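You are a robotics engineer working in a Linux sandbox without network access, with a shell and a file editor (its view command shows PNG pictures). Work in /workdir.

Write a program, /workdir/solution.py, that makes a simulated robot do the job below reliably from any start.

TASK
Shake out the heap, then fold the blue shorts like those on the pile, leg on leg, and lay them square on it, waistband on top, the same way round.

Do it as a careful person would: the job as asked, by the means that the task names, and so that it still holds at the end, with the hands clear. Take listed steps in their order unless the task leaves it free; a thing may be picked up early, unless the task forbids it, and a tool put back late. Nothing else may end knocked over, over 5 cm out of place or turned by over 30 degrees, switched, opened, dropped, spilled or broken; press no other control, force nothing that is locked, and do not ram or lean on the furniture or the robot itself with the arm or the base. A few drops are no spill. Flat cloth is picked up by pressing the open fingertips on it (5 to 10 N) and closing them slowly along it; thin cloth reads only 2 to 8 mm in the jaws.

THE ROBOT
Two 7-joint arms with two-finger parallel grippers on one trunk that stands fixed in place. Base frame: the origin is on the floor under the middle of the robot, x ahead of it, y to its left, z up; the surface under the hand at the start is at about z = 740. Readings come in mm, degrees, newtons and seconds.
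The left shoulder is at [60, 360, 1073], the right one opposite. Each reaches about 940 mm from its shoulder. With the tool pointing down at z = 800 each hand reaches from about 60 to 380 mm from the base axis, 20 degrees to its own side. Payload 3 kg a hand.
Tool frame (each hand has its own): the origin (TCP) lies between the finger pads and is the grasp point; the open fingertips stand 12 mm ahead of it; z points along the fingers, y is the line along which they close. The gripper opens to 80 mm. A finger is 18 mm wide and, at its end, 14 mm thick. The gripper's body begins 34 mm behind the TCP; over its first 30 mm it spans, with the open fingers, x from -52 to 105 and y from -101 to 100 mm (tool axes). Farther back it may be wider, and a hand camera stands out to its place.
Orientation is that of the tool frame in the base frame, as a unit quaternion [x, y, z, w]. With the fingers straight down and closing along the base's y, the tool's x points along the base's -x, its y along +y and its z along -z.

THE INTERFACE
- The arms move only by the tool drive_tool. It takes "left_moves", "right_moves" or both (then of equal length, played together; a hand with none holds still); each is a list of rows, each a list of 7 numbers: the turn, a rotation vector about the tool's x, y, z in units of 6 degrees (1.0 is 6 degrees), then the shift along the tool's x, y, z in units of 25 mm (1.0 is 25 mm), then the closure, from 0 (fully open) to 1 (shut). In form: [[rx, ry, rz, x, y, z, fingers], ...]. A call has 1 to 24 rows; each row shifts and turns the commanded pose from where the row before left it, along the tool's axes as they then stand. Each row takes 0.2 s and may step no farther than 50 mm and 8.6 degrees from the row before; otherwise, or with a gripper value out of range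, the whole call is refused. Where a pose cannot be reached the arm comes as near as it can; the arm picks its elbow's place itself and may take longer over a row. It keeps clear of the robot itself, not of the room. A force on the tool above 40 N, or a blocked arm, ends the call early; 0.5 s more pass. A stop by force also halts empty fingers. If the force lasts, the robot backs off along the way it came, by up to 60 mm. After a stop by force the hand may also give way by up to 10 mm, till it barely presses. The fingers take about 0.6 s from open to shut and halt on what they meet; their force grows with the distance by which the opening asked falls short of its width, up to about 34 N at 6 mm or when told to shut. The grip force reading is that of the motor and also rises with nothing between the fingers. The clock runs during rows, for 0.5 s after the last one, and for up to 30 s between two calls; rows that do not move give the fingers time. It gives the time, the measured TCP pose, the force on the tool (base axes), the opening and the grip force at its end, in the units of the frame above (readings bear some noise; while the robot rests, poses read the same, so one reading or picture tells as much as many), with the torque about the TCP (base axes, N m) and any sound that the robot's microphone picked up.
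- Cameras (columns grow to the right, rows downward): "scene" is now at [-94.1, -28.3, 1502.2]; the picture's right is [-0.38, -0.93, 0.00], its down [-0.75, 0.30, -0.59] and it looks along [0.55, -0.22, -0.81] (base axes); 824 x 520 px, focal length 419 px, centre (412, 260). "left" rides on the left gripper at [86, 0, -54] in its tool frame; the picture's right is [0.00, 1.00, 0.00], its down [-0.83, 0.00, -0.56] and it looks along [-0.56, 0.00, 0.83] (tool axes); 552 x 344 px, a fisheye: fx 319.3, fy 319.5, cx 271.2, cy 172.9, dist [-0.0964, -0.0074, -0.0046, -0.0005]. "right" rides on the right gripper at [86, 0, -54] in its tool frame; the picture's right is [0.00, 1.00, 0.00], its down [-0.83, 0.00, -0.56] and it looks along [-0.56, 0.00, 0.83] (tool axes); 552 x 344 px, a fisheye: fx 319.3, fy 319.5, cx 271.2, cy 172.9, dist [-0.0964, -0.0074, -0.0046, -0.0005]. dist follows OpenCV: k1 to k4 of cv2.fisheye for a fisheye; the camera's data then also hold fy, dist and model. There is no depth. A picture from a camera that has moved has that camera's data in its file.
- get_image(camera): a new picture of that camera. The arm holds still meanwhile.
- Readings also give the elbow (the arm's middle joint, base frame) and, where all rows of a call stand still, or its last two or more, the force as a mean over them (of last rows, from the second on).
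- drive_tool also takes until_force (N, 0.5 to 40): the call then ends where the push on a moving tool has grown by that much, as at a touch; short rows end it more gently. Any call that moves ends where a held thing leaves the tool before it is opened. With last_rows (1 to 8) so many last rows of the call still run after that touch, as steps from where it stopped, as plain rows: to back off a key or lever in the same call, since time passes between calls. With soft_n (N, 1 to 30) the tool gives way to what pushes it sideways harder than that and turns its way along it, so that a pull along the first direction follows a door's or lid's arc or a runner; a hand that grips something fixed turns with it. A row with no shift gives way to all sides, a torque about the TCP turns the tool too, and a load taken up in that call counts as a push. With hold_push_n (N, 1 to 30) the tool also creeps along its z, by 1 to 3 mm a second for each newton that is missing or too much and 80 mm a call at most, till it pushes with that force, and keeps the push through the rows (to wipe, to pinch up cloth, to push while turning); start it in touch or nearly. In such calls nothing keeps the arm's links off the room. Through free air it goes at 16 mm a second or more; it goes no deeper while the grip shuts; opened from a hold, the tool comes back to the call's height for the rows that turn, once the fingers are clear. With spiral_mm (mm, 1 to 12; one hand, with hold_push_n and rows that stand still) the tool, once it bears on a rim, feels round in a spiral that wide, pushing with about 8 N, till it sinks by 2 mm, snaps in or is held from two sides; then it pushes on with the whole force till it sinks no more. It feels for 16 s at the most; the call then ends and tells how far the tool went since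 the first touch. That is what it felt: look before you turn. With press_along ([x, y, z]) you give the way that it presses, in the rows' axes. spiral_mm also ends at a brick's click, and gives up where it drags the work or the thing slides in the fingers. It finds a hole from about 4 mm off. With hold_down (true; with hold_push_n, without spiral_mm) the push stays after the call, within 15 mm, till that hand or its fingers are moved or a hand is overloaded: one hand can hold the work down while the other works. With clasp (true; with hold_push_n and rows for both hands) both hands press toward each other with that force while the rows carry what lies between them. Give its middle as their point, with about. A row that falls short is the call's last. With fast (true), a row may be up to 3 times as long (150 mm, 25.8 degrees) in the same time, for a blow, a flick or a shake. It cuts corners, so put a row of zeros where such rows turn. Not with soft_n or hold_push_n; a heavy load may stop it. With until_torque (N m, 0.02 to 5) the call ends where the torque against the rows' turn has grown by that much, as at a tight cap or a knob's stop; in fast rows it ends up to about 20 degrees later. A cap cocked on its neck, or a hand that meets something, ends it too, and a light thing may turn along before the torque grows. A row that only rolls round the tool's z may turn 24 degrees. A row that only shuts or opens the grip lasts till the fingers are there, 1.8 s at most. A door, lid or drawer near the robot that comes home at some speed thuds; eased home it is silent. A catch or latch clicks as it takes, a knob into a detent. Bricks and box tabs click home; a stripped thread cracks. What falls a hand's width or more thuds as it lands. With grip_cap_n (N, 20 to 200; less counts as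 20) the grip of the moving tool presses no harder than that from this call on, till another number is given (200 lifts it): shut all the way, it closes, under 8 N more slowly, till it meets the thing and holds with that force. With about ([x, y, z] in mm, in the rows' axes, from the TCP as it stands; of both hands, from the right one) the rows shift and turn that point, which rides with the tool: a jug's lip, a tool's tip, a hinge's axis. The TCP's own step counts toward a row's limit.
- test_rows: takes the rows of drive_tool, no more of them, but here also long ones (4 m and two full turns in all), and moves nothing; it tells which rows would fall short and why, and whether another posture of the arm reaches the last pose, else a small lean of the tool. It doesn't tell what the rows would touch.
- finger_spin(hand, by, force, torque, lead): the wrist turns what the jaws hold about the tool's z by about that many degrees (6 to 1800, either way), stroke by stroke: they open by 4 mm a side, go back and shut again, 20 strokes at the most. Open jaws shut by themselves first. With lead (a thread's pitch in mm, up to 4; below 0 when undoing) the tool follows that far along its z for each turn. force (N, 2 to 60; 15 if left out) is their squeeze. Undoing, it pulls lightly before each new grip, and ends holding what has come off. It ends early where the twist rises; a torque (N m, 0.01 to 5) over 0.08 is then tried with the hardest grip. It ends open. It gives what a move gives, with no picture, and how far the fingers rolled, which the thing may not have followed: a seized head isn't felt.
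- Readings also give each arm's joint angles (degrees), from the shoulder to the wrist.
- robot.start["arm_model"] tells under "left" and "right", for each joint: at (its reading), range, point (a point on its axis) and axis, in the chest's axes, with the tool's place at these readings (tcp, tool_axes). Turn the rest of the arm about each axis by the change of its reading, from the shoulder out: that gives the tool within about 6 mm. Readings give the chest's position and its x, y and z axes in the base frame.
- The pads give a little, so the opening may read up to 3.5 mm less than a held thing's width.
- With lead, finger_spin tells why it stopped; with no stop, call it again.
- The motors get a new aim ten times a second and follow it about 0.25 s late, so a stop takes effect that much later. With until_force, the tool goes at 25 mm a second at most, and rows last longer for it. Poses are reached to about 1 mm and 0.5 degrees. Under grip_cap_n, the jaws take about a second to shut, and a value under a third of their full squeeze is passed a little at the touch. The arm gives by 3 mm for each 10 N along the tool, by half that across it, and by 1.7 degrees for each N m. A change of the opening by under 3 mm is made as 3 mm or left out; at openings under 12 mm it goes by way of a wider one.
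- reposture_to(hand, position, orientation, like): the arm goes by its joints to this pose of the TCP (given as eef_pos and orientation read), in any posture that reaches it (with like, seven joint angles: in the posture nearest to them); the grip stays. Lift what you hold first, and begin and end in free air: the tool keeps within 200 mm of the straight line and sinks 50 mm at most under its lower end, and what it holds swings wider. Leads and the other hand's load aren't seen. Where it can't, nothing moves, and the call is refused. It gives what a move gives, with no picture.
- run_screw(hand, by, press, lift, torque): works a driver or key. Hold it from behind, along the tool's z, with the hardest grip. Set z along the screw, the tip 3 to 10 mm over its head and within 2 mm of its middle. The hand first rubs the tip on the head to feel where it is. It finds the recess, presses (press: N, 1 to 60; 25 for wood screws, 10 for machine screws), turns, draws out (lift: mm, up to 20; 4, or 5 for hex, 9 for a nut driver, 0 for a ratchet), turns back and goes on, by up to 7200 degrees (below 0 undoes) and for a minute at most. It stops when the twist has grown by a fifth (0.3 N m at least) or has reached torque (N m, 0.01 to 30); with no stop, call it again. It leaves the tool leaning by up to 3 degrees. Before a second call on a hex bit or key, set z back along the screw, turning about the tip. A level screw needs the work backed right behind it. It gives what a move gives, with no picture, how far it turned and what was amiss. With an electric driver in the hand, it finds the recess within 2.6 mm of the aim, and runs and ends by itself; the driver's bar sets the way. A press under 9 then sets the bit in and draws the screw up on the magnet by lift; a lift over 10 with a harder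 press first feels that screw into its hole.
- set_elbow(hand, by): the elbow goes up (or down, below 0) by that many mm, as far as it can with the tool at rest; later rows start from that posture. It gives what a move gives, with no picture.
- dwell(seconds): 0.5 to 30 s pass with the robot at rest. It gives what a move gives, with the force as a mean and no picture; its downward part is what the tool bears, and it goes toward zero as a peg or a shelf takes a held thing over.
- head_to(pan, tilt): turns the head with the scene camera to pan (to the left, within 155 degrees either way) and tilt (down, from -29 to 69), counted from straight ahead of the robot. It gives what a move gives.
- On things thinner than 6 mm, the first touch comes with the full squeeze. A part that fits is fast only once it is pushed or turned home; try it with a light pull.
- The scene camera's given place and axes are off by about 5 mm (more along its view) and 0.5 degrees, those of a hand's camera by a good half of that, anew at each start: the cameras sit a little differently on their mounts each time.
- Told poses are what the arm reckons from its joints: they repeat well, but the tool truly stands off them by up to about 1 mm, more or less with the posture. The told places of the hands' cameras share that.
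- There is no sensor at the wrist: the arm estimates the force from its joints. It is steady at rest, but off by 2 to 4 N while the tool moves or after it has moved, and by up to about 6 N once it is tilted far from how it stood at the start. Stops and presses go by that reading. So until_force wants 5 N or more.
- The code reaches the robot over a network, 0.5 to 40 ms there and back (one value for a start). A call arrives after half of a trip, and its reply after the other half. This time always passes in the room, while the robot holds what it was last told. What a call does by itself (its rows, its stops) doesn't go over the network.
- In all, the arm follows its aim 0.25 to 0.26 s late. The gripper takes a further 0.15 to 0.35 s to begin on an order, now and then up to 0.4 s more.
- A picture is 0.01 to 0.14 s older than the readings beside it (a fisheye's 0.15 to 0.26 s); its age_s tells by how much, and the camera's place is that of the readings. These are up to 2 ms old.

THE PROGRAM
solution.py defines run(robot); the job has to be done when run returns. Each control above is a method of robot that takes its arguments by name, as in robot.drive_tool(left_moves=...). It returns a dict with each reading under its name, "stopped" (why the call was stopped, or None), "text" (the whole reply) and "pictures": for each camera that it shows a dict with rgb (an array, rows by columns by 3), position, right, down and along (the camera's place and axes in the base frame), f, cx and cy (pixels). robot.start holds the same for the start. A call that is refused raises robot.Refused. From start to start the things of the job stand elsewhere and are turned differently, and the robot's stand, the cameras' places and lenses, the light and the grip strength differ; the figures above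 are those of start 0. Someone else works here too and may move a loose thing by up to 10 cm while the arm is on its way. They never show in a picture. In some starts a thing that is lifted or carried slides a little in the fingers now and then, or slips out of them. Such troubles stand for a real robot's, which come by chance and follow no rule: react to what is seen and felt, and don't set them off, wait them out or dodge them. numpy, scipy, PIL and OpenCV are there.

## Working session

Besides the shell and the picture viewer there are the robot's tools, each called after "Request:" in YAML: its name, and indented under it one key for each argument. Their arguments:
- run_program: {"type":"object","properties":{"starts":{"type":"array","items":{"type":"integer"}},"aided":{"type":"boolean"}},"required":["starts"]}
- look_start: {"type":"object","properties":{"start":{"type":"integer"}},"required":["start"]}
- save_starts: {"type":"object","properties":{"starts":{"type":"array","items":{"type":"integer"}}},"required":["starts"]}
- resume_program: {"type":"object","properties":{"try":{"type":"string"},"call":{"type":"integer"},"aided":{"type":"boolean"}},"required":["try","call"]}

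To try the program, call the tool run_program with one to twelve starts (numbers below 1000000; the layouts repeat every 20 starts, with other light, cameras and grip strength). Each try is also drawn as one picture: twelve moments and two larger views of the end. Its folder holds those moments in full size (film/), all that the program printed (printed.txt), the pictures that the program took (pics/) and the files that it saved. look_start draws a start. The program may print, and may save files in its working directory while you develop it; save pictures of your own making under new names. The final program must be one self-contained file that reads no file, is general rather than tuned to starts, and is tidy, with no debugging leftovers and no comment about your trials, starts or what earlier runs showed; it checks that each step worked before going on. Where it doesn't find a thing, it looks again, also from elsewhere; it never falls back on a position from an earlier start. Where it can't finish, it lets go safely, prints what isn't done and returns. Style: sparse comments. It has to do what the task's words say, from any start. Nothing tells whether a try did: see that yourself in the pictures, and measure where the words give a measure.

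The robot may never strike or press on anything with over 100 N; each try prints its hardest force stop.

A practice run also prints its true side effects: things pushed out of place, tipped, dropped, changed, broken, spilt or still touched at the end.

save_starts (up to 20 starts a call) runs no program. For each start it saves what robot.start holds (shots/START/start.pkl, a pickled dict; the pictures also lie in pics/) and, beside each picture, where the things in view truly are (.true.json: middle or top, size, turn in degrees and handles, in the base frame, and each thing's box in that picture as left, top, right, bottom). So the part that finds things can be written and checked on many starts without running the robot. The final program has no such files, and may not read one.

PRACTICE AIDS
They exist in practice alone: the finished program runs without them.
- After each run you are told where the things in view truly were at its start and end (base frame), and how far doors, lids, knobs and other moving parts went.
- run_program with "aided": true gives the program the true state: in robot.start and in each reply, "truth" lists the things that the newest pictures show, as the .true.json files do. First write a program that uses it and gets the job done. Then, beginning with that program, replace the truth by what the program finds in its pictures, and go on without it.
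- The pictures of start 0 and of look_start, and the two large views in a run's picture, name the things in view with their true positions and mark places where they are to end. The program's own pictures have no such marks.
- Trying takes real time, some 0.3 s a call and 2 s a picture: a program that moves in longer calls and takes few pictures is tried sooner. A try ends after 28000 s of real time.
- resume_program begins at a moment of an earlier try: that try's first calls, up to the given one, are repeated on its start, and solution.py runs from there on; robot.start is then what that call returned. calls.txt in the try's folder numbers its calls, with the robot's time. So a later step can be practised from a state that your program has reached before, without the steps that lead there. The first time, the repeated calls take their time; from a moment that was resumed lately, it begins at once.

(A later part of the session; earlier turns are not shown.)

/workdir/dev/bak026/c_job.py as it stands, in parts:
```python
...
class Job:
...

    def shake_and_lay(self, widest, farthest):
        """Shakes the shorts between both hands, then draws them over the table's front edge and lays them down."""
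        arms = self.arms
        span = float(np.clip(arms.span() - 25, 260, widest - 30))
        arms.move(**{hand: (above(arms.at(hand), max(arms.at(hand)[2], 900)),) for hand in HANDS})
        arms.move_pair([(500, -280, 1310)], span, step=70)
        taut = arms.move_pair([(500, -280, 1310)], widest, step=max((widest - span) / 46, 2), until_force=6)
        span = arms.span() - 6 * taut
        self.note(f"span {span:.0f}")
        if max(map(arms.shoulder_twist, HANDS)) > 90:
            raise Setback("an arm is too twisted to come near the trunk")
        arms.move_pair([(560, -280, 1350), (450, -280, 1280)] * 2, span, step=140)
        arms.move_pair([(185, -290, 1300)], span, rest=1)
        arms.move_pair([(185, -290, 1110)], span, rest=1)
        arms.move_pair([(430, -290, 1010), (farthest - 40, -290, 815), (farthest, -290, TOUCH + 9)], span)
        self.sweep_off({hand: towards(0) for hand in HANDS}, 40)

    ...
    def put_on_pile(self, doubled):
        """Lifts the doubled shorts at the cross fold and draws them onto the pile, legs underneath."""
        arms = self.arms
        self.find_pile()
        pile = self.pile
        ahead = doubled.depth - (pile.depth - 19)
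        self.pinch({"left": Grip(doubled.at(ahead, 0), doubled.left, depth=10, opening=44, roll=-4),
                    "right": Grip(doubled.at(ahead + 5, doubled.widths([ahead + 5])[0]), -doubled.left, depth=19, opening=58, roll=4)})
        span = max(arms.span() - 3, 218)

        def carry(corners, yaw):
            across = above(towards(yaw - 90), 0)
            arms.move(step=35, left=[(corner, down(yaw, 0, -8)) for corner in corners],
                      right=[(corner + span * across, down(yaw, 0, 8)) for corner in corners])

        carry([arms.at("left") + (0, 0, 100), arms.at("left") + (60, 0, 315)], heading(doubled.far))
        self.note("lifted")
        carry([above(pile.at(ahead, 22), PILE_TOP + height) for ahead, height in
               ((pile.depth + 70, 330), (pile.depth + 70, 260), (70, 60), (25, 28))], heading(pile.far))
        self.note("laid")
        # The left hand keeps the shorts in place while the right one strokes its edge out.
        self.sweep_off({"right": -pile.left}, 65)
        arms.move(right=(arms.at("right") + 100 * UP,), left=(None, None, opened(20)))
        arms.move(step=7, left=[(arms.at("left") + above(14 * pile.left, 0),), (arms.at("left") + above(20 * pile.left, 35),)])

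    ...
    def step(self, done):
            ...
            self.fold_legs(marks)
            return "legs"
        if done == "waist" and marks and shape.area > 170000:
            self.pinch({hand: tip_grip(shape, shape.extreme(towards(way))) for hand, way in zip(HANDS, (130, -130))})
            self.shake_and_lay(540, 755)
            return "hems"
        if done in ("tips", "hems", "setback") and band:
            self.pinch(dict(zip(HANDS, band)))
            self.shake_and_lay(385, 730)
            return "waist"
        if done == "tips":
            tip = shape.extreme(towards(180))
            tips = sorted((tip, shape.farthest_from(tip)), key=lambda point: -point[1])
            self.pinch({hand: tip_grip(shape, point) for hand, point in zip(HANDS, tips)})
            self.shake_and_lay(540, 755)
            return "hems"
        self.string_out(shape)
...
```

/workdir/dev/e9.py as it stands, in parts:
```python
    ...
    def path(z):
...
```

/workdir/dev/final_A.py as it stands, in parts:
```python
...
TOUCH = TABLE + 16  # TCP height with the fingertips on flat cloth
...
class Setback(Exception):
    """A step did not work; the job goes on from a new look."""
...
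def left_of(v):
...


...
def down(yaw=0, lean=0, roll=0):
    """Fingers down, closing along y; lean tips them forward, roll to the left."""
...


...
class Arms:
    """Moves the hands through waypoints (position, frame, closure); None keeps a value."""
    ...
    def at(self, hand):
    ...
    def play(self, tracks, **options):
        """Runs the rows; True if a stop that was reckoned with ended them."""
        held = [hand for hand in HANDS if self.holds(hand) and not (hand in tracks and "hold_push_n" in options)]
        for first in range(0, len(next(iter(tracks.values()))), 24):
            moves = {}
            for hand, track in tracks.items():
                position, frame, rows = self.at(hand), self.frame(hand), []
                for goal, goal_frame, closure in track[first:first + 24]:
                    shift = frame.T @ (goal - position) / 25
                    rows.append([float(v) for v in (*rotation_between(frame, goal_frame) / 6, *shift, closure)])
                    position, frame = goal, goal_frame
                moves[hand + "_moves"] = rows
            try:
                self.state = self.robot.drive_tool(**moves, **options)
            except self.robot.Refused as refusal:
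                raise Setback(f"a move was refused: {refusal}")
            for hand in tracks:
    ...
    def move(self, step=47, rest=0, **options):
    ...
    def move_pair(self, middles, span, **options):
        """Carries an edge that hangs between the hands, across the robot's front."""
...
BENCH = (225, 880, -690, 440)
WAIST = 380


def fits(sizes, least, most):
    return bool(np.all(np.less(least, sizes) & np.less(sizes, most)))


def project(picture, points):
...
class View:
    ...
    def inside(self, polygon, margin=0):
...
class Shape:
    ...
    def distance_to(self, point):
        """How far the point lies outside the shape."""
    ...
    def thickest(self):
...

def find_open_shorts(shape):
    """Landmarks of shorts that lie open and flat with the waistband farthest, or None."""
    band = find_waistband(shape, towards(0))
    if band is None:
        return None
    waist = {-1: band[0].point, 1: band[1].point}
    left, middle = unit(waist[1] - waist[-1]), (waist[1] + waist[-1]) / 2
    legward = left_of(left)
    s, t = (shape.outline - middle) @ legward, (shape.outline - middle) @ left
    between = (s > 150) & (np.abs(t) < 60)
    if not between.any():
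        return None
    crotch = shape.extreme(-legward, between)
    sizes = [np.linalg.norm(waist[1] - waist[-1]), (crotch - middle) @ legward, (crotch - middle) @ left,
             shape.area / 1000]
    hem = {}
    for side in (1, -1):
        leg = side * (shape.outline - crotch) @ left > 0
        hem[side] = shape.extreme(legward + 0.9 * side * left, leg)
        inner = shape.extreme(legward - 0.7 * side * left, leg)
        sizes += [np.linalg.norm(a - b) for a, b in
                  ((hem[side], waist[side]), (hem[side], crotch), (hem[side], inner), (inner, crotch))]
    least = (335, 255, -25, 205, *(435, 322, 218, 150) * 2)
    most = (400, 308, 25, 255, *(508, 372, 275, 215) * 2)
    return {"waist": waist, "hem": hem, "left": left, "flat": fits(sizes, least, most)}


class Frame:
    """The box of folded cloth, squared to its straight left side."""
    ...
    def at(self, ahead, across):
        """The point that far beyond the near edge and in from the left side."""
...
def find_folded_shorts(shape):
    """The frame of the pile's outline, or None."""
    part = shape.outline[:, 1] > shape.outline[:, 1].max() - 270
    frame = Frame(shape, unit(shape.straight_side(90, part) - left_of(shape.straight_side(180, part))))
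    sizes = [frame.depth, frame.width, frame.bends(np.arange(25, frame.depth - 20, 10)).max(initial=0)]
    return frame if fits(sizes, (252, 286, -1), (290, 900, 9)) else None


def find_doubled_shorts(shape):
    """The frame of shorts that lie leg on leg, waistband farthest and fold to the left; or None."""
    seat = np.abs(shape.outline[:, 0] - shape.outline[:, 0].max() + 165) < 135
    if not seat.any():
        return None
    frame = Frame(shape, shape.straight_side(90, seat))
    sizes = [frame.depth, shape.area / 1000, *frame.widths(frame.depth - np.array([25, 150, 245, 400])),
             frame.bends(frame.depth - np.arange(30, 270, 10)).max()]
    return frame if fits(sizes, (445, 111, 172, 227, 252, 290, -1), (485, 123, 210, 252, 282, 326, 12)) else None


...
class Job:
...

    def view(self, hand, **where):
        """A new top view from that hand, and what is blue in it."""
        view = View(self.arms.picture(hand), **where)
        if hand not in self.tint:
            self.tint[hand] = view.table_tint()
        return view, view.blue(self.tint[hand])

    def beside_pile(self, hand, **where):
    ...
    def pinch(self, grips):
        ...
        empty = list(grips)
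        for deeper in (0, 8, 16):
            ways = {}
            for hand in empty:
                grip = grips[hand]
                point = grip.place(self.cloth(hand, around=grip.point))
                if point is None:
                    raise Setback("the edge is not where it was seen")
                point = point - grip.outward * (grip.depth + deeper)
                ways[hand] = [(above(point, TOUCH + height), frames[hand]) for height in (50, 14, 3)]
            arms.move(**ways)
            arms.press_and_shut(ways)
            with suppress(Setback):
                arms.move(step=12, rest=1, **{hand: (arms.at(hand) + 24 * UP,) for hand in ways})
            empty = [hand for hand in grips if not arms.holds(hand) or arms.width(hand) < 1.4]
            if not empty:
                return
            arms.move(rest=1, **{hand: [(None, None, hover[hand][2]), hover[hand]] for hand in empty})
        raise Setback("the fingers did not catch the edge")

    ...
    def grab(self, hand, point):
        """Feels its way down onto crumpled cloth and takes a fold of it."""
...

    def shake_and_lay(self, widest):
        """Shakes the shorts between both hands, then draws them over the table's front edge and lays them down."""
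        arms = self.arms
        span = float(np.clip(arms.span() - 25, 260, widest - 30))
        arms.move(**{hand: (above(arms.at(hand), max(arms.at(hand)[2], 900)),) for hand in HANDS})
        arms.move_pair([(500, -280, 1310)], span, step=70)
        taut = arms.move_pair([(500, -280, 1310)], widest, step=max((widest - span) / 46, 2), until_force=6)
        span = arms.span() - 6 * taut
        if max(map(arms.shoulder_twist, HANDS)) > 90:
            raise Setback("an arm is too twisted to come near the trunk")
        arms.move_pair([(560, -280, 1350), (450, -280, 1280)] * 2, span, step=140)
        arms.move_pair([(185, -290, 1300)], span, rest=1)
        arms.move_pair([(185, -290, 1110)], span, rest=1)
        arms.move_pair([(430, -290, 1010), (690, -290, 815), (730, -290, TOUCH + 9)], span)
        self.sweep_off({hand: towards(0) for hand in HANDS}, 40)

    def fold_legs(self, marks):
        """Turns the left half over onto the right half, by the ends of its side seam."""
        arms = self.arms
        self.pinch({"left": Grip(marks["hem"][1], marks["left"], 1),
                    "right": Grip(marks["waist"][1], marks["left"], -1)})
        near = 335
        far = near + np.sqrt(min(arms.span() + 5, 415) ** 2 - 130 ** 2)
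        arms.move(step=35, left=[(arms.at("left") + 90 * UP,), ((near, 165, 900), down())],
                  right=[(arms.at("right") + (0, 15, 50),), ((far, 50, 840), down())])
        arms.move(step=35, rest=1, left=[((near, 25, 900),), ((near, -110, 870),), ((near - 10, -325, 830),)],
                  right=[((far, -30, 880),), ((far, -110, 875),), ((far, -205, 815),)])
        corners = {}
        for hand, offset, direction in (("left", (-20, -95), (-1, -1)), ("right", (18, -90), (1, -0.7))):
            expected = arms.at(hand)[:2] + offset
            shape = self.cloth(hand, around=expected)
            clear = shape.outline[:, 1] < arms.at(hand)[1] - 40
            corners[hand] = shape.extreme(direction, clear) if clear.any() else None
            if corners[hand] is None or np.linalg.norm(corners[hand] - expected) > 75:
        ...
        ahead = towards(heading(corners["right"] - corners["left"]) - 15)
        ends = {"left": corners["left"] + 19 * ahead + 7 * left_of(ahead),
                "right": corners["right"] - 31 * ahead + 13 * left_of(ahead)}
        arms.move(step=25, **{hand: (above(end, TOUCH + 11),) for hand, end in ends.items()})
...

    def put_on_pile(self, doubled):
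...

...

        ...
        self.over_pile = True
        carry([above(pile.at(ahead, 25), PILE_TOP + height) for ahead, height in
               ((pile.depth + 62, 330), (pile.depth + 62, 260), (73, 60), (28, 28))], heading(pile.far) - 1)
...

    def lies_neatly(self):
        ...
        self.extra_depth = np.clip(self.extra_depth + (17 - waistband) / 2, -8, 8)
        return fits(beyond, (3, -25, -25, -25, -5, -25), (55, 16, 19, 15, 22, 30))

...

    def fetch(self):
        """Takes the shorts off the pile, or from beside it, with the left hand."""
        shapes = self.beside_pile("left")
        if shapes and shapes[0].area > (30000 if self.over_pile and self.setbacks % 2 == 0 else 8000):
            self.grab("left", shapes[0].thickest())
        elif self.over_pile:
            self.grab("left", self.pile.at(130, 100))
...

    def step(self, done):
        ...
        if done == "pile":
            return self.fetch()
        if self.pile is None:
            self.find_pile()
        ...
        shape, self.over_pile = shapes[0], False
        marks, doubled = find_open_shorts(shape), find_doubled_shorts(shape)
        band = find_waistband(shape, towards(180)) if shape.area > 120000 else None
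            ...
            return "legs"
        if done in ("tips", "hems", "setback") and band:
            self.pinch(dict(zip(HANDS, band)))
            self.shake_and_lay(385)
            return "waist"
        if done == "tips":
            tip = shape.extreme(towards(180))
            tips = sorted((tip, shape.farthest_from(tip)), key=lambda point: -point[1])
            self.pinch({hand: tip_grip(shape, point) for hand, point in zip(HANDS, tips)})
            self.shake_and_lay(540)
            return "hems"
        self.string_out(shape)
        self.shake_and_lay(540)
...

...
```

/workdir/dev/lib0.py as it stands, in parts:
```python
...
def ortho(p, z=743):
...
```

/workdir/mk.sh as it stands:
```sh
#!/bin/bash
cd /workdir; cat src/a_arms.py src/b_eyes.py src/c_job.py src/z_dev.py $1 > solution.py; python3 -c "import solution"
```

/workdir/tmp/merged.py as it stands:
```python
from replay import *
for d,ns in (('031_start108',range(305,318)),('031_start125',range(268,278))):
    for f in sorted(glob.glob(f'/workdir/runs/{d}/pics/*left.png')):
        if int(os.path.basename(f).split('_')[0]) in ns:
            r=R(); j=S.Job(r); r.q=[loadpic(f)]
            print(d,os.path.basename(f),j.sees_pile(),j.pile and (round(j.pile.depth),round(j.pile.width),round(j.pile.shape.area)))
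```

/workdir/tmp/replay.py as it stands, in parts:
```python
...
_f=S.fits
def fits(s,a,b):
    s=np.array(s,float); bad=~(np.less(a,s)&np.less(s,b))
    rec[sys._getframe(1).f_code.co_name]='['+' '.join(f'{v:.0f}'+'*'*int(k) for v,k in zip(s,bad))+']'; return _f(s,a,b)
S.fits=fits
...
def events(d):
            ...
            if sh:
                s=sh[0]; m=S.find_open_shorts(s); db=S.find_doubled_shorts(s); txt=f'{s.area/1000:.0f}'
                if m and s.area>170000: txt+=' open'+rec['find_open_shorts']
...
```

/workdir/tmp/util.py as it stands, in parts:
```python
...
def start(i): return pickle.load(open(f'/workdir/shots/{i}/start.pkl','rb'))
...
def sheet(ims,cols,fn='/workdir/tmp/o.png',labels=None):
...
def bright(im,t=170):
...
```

View /workdir/tmp/o.png

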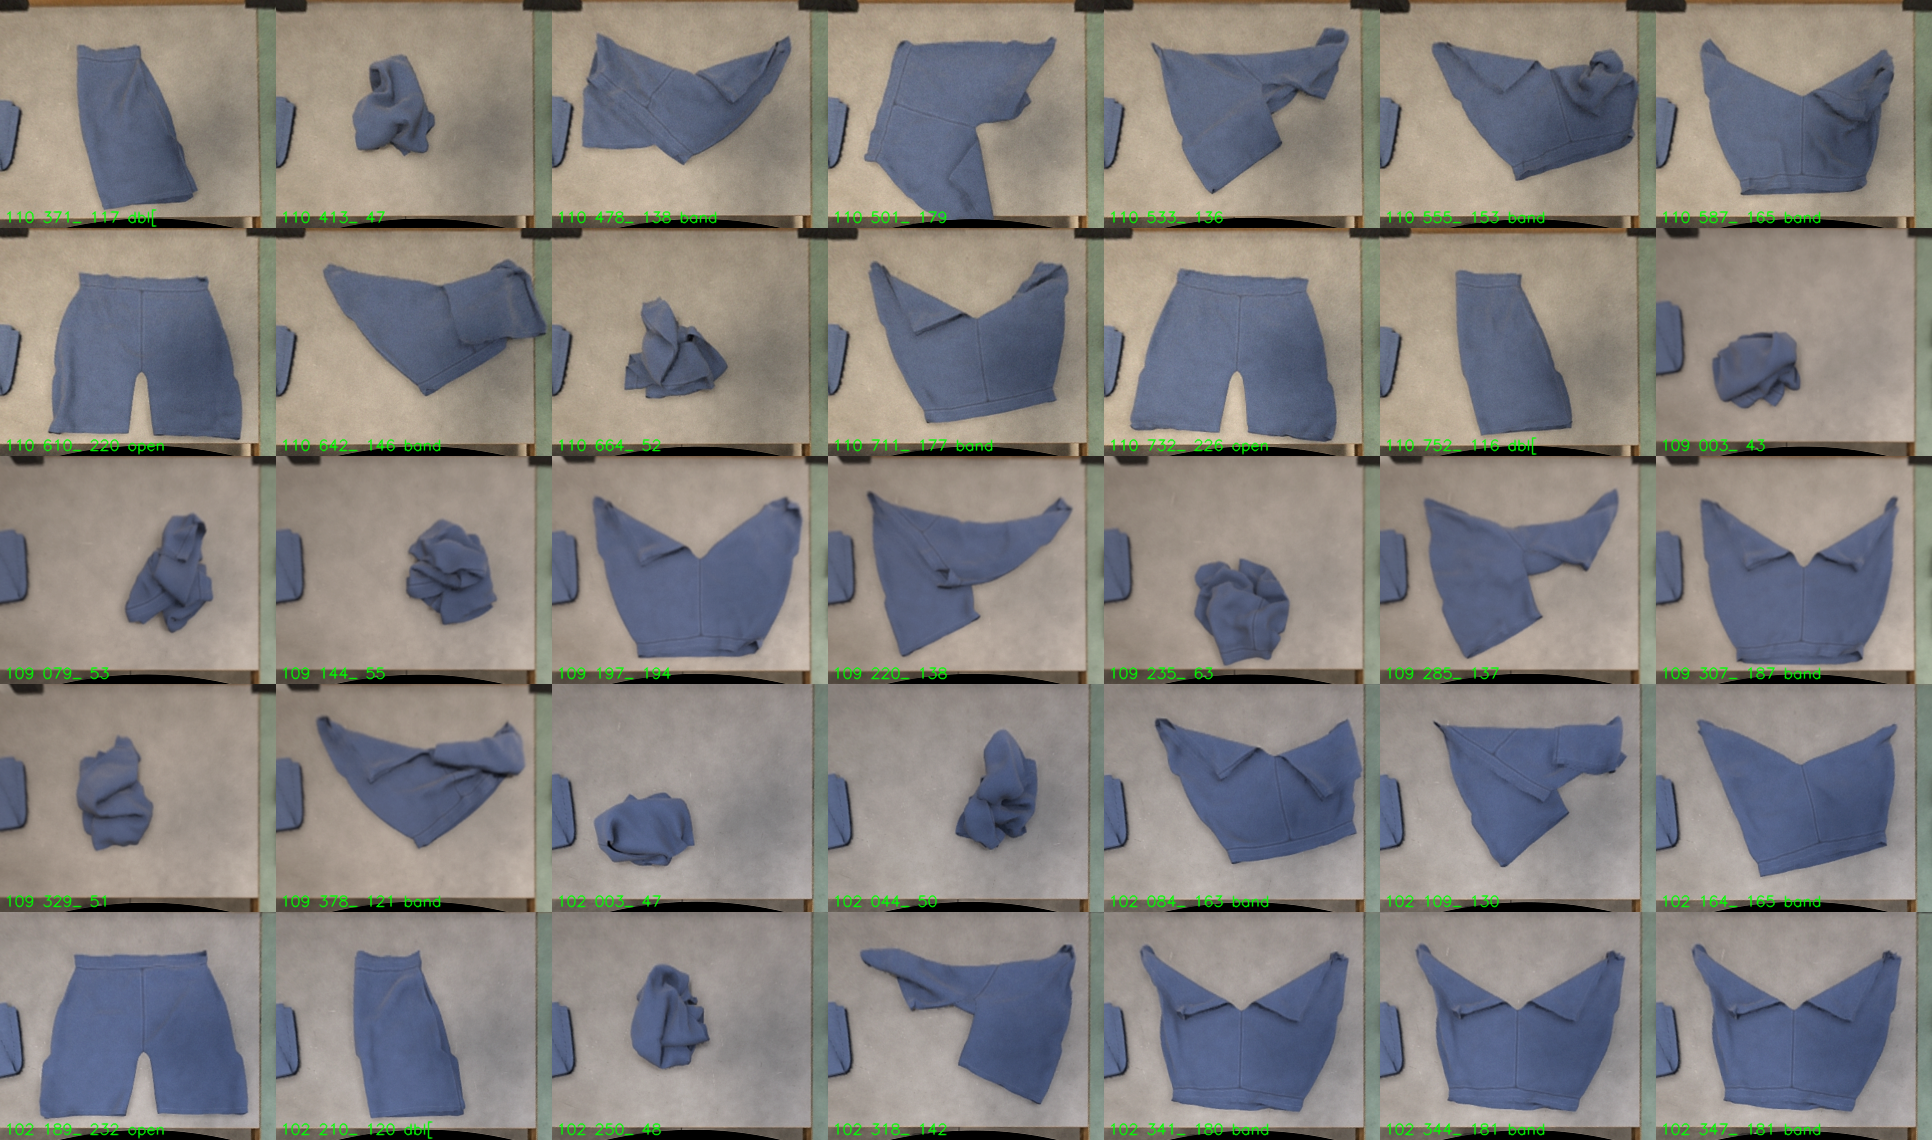

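```bash
cd /workdir; mkdir -p dev/bak031; cp src/*.py dev/bak031/; python3 - <<'E'
def sub(path, old, new, n=1):
    s=open(path).read(); assert s.count(old)==n,(old,s.count(old)); open(path,'w').write(s.replace(old,new))
c='src/c_job.py'; b='src/b_eyes.py'; a='src/a_arms.py'
# catch-up row between calls
sub(a,"""        for first in range(0, len(next(iter(tracks.values()))), 24):
            moves = {}
            for hand, track in tracks.items():
                position, frame, rows = self.at(hand), self.frame(hand), []
                for goal, goal_frame, closure in track[first:first + 24]:
""","""        for first in range(0, len(next(iter(tracks.values()))), 23):
            # A further call begins by catching up with the last row of the one before.
            parts, moves = {hand: track[max(first - 1, 0):first + 23] for hand, track in tracks.items()}, {}
            for hand, part in parts.items():
                position, frame, rows = self.at(hand), self.frame(hand), []
                for goal, goal_frame, closure in part:
""")
sub(a,"""            for hand, track in tracks.items():
                error = self.at(hand) - track[first:first + 24][-1][0]
""","""            for hand, part in parts.items():
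                error = self.at(hand) - part[-1][0]
""")
sub(c,"(widest - span) / 46","(widest - span) / 45")
# eyes
sub(b,"""WAIST = 380


def fits(sizes, least, most):
    return bool(np.all(np.less(least, sizes) & np.less(sizes, most)))
""","""WAIST = 380
FOLDED_WIDTH = 312


def fits(sizes, least, most, leeway=0):
    return bool(np.all((np.subtract(sizes, least) > -leeway) & (np.subtract(sizes, most) < leeway)))
""")
sub(b,"def find_open_shorts(shape):","def find_open_shorts(shape, leeway):")
sub(b,"""fits(sizes, least, most)}""","""fits(sizes, least, most, leeway)}""")
sub(b,'''    """The frame of the pile's outline, or None."""''','''    """The frame of the pile's outline, without any loose cloth that touches it; or None."""''')
sub(b,"""    return frame if fits(sizes, (252, 286, -1), (290, 900, 9)) else None
""","""    if not fits(sizes, (252, 286, -1), (290, 1200, 9)):
        return None
    far = frame.depth + 15
    box = np.array([frame.at(*corner) for corner in ((-15, -15), (-15, FOLDED_WIDTH), (far, FOLDED_WIDTH), (far, -15))])
    return Frame(shape.view.shapes(shape.mask & shape.view.inside(box))[0], frame.left)
""")
sub(b,"def find_doubled_shorts(shape):","def find_doubled_shorts(shape, leeway):")
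sub(b,"""    return frame if fits(sizes, (445, 111, 172, 227, 252, 290, -1), (485, 123, 210, 252, 282, 326, 12)) else None""",
"""    least, most = (445, 111, 172, 226, 250, 284, -1), (485, 123, 210, 252, 282, 326, 12)
    return frame if fits(sizes, least, most, leeway) else None""")
# job
sub(c,"""    def view(self, hand, **where):
""",'''    def leeway(self):
        """Handling creases the cloth, so the checks grow milder as the work goes on."""
        return np.clip((self.arms.state["clock"] - 500) / 100, 0, 8)

    def view(self, hand, **where):
''')
sub(c,"""                point = point - grip.outward * (grip.depth + deeper)
""","""                point = point - grip.outward * (grip.depth + deeper)
                if self.pile.shape.distance_to(point + grip.outward * (grip.opening / 2 + 7)) < 13:
                    raise Setback("an edge lies too near the pile")
""")
sub(c,"def shake_and_lay(self, widest):","def shake_and_lay(self, widest, farthest):")
sub(c,"(690, -290, 815), (730, -290, TOUCH + 9)]","(farthest - 40, -290, 815), (farthest, -290, TOUCH + 9)]")
sub(c,"self.shake_and_lay(540)","self.shake_and_lay(540, 752)",2)
sub(c,"self.shake_and_lay(385)","self.shake_and_lay(385, 730)")
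sub(c,"pile.at(ahead, 25)","pile.at(ahead, 22)")
sub(c,"""(3, -25, -25, -25, -5, -25), (55, 16, 19, 15, 22, 30))""","""(3, -25, -25, -25, -6, -25), (55, 17, 21, 16, 19, 30), self.leeway())""")
sub(c,'''    def fetch(self):''','''    def fetch(self, seen=()):''')
sub(c,'''        shapes = self.beside_pile("left")
        if shapes and shapes[0].area > (30000 if self.over_pile and self.setbacks % 2 == 0 else 8000):
            self.grab("left", shapes[0].thickest())
''','''        least = 30000 if self.over_pile and self.setbacks % 2 == 0 else 8000
        shapes = [shape for shape in (*self.beside_pile("left"), *seen) if shape.area > least]
        if shapes:
            self.grab("left", shapes[0].thickest())
''')
sub(c,'''< 60:
            return self.fetch()''','''< 60:
            return self.fetch(shapes)''')
sub(c,"find_open_shorts(shape), find_doubled_shorts(shape)","find_open_shorts(shape, self.leeway()), find_doubled_shorts(shape, self.leeway())")
sub(c,'''        if done in ("tips", "hems", "setback") and band:''','''        if done in ("tips", "hems", "hems again", "setback") and band:''')
sub(c,'''        if done == "tips":
''','''        if done in ("tips", "hems"):
''')
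sub(c,'''            return "hems"
''','''            return "hems" if done == "tips" else "hems again"
''')
E
cat src/a_arms.py src/b_eyes.py src/c_job.py > solution.py; awk 'length>120{print FILENAME": "FNR": "length}' src/[abc]_*.py; diff dev/final_A.py solution.py | grep -c '^[<>]'
cd tmp; sed -i 's/def fits(s,a,b):/def fits(s,a,b,lee=0):/; s/return _f(s,a,b)/return _f(s,a,b,lee)/; s/S.find_open_shorts(s)/S.find_open_shorts(s,0)/; s/S.find_doubled_shorts(s)/S.find_doubled_shorts(s,0)/' replay.py; python3 merged.py; python3 replay.py 031 104,108,109,125 | cut -c1-420
```

```text
74
031_start108 311_left.png True (269, 313, 74434)
031_start108 313_left.png True (269, 312, 74504)
031_start108 315_left.png True (269, 312, 74412)
031_start108 317_left.png True (269, 312, 74455)
031_start125 270_left.png False None
031_start125 274_left.png True (270, 313, 76624)
031_start104 003:45 | 063:140 | 090:188 band[[296,-119],[291,-480]] | 
   115:229 open[365 290 -5 229 490 350 252 184 488 346 250 183] | 136:116 dbl[460 116 186 242 274 314 6] | 
   161:END[16 13 8 -5 22* 25]REJ
031_start108 003:44 | 063:135 band[[383,-302],[618,-596]] | 089:181 | 145:187 band[[305,-58],[286,-419]] | 148:188 band[[307,-61],[288,-419]] | 252:160 band[[470,4],[350,-342]] | 262:158 band[[474,5],[360,-339]] | 312:100 | 316:100 | 320:100 | 324:100 | 328:100 | 332:100 | 336:100 | 340:100
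031_start109 003:43 | 079:53 | 144:55 | 197:194 | 220:138 | 235:63 | 285:137 | 307:187 band[[281,-114],[284,-475]] | 329:51 | 378:121 band[[400,-294],[621,-590]] | 400:173 | 449:192 band[[316,-75],[322,-420]] | 
   477:219 open[349 276 -12 219 475 339 246 180 477 344 247 185] | 497:117 dbl[457 117 183 244 272 307 2] | 
   521:END[26 2 11 -8 19 21]
031_start125 003:43 | 062:123 | 089:157 band[[316,-141],[349,-475]] | 
   115:216 open[343 274 -10 216 468 337 242 179 476 343 249 183] | 137:114 dbl[456 114 177 239 271 310 4] | 
   163:END[31 4 21* 6 8 21]REJ | 179:47 | 241:151 band[[458,-65],[372,-402]] | 
   264:219 open[347 282 -6 219 466 331 242 177 473 343 248 185] | 
   275:220 open[349 281 -4 220 465 331 240 179 475 343 247 187] | 403:58 | 476:120 | 498:158 band[[304,-134],[321,-435]] | 
   521:200 open[297* 284 -22 200* 466 322* 246 165 486 297* 206* 175] | 588:75 | 611:135 | 674:144 band[[381,-244],[468,-544]] | 697:103 | 745:155 band[[359,-231],[452,-565]] | 767:110 | 814:137 | 836:164 band[[295,-116],[316,-466]] | 
   858:212 open[355 280 -15 212 471 345 248 179 481 328 228 183] | 877:110 dbl[463 110* 180 223* 254 295 4] | 928:151 band[[454,-13],[336,-334]] | 950:146 | 999:181 band[[301,-102],[295,-453]] | 
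   1022:205 open[344 282 -5 205 457 309* 209* 184 476 350 246 183] | 1069:166 band[[401,-55],[337,-411]] | 
   1091:208 open[356 282 -4 208 471 327 221 178 479 333 238 183] | 1111:110 dbl[463 110* 182 223* 252 282* 6] | 1158:105 | 1180:160 band[[240,-208],[284,-463]] | 1183:164 band[[243,-211],[288,-463]] | 1216:151
```

```bash
cd /workdir/tmp; python3 replay.py 031 >/dev/null; python3 replay.py 030 > /dev/null; cat > dbls.py <<'E'
from replay import *
ims=[];lb=[]
for d in sorted(glob.glob(f'/workdir/runs/{sys.argv[1]}*'),key=lambda d:int(d.split('start')[1])):
    ev=pickle.load(open(f'/tmp/ev_{os.path.basename(d)}.pkl','rb'))
    for k in range(len(ev)-1):
        if ev[k+1][1]=='END' and 'dbl' in ev[k][2]:
            im=bright(ortho(ev[k][3],752,260,810,-470,-70,1.35,False),170)
            g=cv2.cvtColor(im,cv2.COLOR_BGR2GRAY); g=cv2.createCLAHE(3,(3,3)).apply(g)
            ims.append(g); lb.append(d[-3:]+' '+ev[k][0][:3])
sheet(ims,6,labels=lb)
E
python3 dbls.py 031
```

```text
(no output)
```

View /workdir/tmp/o.png

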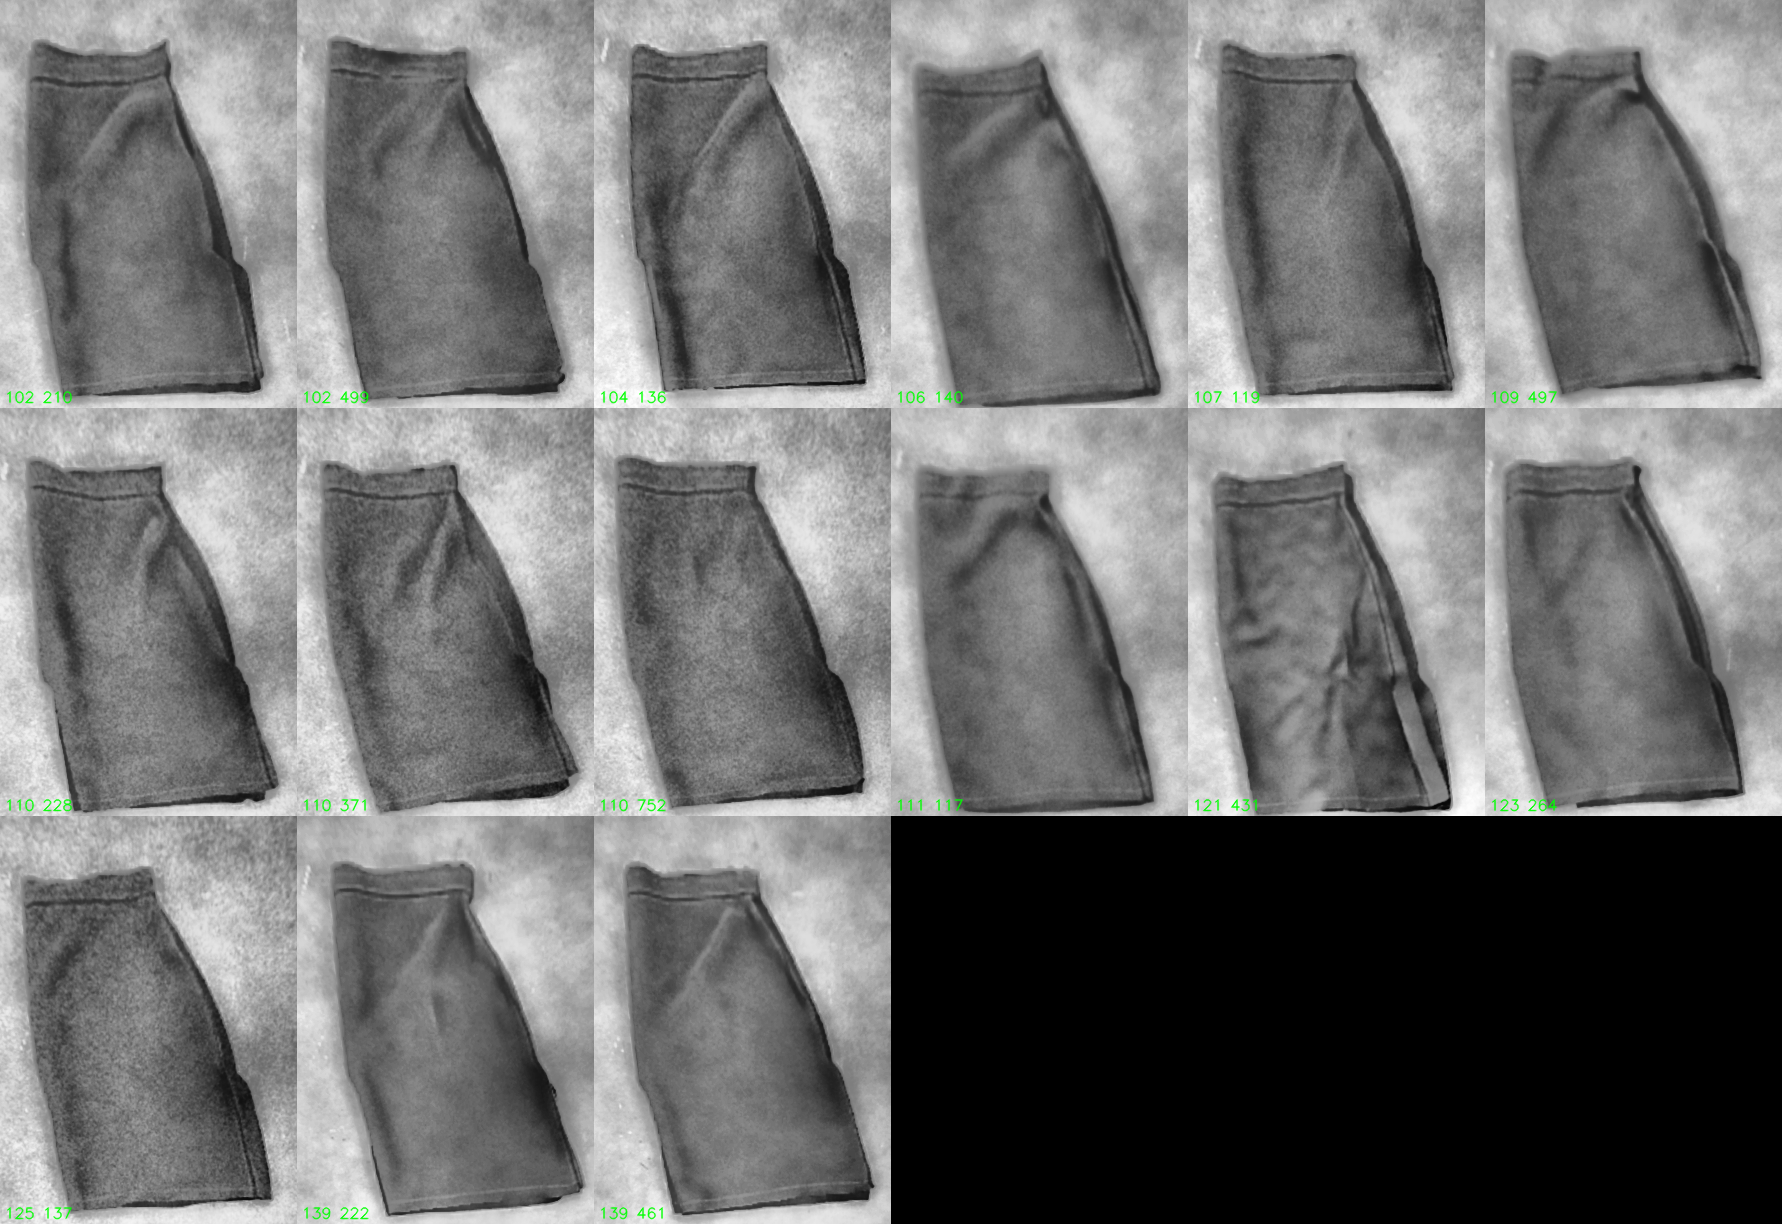

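```bash
cd /workdir; python3 - <<'E'
def sub(path, old, new, n=1):
    s=open(path).read(); assert s.count(old)==n,(old,s.count(old)); open(path,'w').write(s.replace(old,new))
c='src/c_job.py'
sub(c,"19 * ahead + 7 * left_of(ahead)","19 * ahead + 3 * left_of(ahead)")
sub(c,"31 * ahead + 13 * left_of(ahead)","31 * ahead + 8 * left_of(ahead)")
sub(c,'''self.grab("left", shapes[0].thickest())''','''self.grab("left", np.clip(shapes[0].thickest(), (265, -150), (800, 430)))''')
E
cat src/a_arms.py src/b_eyes.py src/c_job.py > solution.py; python3 -c "import solution"; cp solution.py dev/final_B.py; diff dev/final_A.py solution.py; cat > tmp/dry.py <<'E'
# dry run of the row splitting on a perfect fake arm
import sys; sys.path.insert(0,'/workdir'); sys.path.insert(0,'/workdir/tmp')
from util import *
import solution as S
from scipy.spatial.transform import Rotation as Ro
class R:
    class Refused(Exception): pass
    def __init__(s): s.start=start(0); s.st=dict(s.start)
    def drive_tool(s,**k):
        for h in S.HANDS:
            rows=k.get(h+'_moves')
            if not rows: continue
            assert len(rows)<=24
            p=np.array(s.st[h+'_eef_pos'],float); F=Ro.from_quat(s.st[h+'_orientation']).as_matrix(); m=3 if k.get('fast') else 1
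            for r in rows:
                assert np.linalg.norm(r[3:6])*25<=50*m and np.linalg.norm(r[:3])*6<=8.6*m,r
                p=p+F@np.array(r[3:6])*25; F=F@Ro.from_rotvec(np.array(r[:3])*6,degrees=True).as_matrix()
            print(h,len(rows),p.round())
            s.st={**s.st,h+'_eef_pos':p+(0,0,8),h+'_orientation':Ro.from_matrix(F).as_quat(),'stopped':None}
        return s.st
a=S.Arms(R())
a.move(left=[((475,210,900),),((450,-220,1380),S.down()),((600,-220,850),),((450,-220,1380),),((600,-220,850),)])
a.move_pair([(500,-280,1310)],300,step=70); a.move_pair([(500,-280,1310)],540,step=240/45,until_force=6)
E
python3 tmp/dry.py
```

```text
151,153c151,154
<         for first in range(0, len(next(iter(tracks.values()))), 24):
<             moves = {}
<             for hand, track in tracks.items():
---
>         for first in range(0, len(next(iter(tracks.values()))), 23):
>             # A further call begins by catching up with the last row of the one before.
>             parts, moves = {hand: track[max(first - 1, 0):first + 23] for hand, track in tracks.items()}, {}
>             for hand, part in parts.items():
155c156
<                 for goal, goal_frame, closure in track[first:first + 24]:
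---
>                 for goal, goal_frame, closure in part:
173,174c174,175
<             for hand, track in tracks.items():
<                 error = self.at(hand) - track[first:first + 24][-1][0]
---
>             for hand, part in parts.items():
>                 error = self.at(hand) - part[-1][0]
238a240
> FOLDED_WIDTH = 312
241,242c243,244
< def fits(sizes, least, most):
<     return bool(np.all(np.less(least, sizes) & np.less(sizes, most)))
---
> def fits(sizes, least, most, leeway=0):
>     return bool(np.all((np.subtract(sizes, least) > -leeway) & (np.subtract(sizes, most) < leeway)))
405c407
< def find_open_shorts(shape):
---
> def find_open_shorts(shape, leeway):
429c431
<     return {"waist": waist, "hem": hem, "left": left, "flat": fits(sizes, least, most)}
---
>     return {"waist": waist, "hem": hem, "left": left, "flat": fits(sizes, least, most, leeway)}
457c459
<     """The frame of the pile's outline, or None."""
---
>     """The frame of the pile's outline, without any loose cloth that touches it; or None."""
461c463,467
<     return frame if fits(sizes, (252, 286, -1), (290, 900, 9)) else None
---
>     if not fits(sizes, (252, 286, -1), (290, 1200, 9)):
>         return None
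>     far = frame.depth + 15
>     box = np.array([frame.at(*corner) for corner in ((-15, -15), (-15, FOLDED_WIDTH), (far, FOLDED_WIDTH), (far, -15))])
>     return Frame(shape.view.shapes(shape.mask & shape.view.inside(box))[0], frame.left)
464c470
< def find_doubled_shorts(shape):
---
> def find_doubled_shorts(shape, leeway):
472c478,479
<     return frame if fits(sizes, (445, 111, 172, 227, 252, 290, -1), (485, 123, 210, 252, 282, 326, 12)) else None
---
>     least, most = (445, 111, 172, 226, 250, 284, -1), (485, 123, 210, 252, 282, 326, 12)
>     return frame if fits(sizes, least, most, leeway) else None
497a505,508
>     def leeway(self):
>         """Handling creases the cloth, so the checks grow milder as the work goes on."""
>         return np.clip((self.arms.state["clock"] - 500) / 100, 0, 8)
> 
563a575,576
>                 if self.pile.shape.distance_to(point + grip.outward * (grip.opening / 2 + 7)) < 13:
>                     raise Setback("an edge lies too near the pile")
639c652
<     def shake_and_lay(self, widest):
---
>     def shake_and_lay(self, widest, farthest):
645c658
<         taut = arms.move_pair([(500, -280, 1310)], widest, step=max((widest - span) / 46, 2), until_force=6)
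---
>         taut = arms.move_pair([(500, -280, 1310)], widest, step=max((widest - span) / 45, 2), until_force=6)
652c665
<         arms.move_pair([(430, -290, 1010), (690, -290, 815), (730, -290, TOUCH + 9)], span)
---
>         arms.move_pair([(430, -290, 1010), (farthest - 40, -290, 815), (farthest, -290, TOUCH + 9)], span)
675,676c688,689
<         ends = {"left": corners["left"] + 19 * ahead + 7 * left_of(ahead),
<                 "right": corners["right"] - 31 * ahead + 13 * left_of(ahead)}
---
>         ends = {"left": corners["left"] + 19 * ahead + 3 * left_of(ahead),
>                 "right": corners["right"] - 31 * ahead + 8 * left_of(ahead)}
699c712
<         carry([above(pile.at(ahead, 25), PILE_TOP + height) for ahead, height in
---
>         carry([above(pile.at(ahead, 22), PILE_TOP + height) for ahead, height in
720c733
<         return fits(beyond, (3, -25, -25, -25, -5, -25), (55, 16, 19, 15, 22, 30))
---
>         return fits(beyond, (3, -25, -25, -25, -6, -25), (55, 17, 21, 16, 19, 30), self.leeway())
738c751
<     def fetch(self):
---
>     def fetch(self, seen=()):
740,742c753,756
<         shapes = self.beside_pile("left")
<         if shapes and shapes[0].area > (30000 if self.over_pile and self.setbacks % 2 == 0 else 8000):
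<             self.grab("left", shapes[0].thickest())
---
>         least = 30000 if self.over_pile and self.setbacks % 2 == 0 else 8000
>         shapes = [shape for shape in (*self.beside_pile("left"), *seen) if shape.area > least]
>         if shapes:
>             self.grab("left", np.clip(shapes[0].thickest(), (265, -150), (800, 430)))
759c773
<             return self.fetch()
---
>             return self.fetch(shapes)
761c775
<         marks, doubled = find_open_shorts(shape), find_doubled_shorts(shape)
---
>         marks, doubled = find_open_shorts(shape, self.leeway()), find_doubled_shorts(shape, self.leeway())
771c785
<         if done in ("tips", "hems", "setback") and band:
---
>         if done in ("tips", "hems", "hems again", "setback") and band:
773c787
<             self.shake_and_lay(385)
---
>             self.shake_and_lay(385, 730)
775c789
<         if done == "tips":
---
>         if done in ("tips", "hems"):
779,780c793,794
<             self.shake_and_lay(540)
<             return "hems"
---
>             self.shake_and_lay(540, 752)
>             return "hems" if done == "tips" else "hems again"
782c796
<         self.shake_and_lay(540)
---
>         self.shake_and_lay(540, 752)
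left 23 [ 462. -220. 1336.]
left 24 [ 450. -220. 1380.]
left 13 [ 600. -220.  850.]
left 7 [ 500. -130. 1310.]
right 7 [ 500. -430. 1310.]
left 23 [ 500.  -10. 1310.]
right 23 [ 500. -550. 1310.]
```

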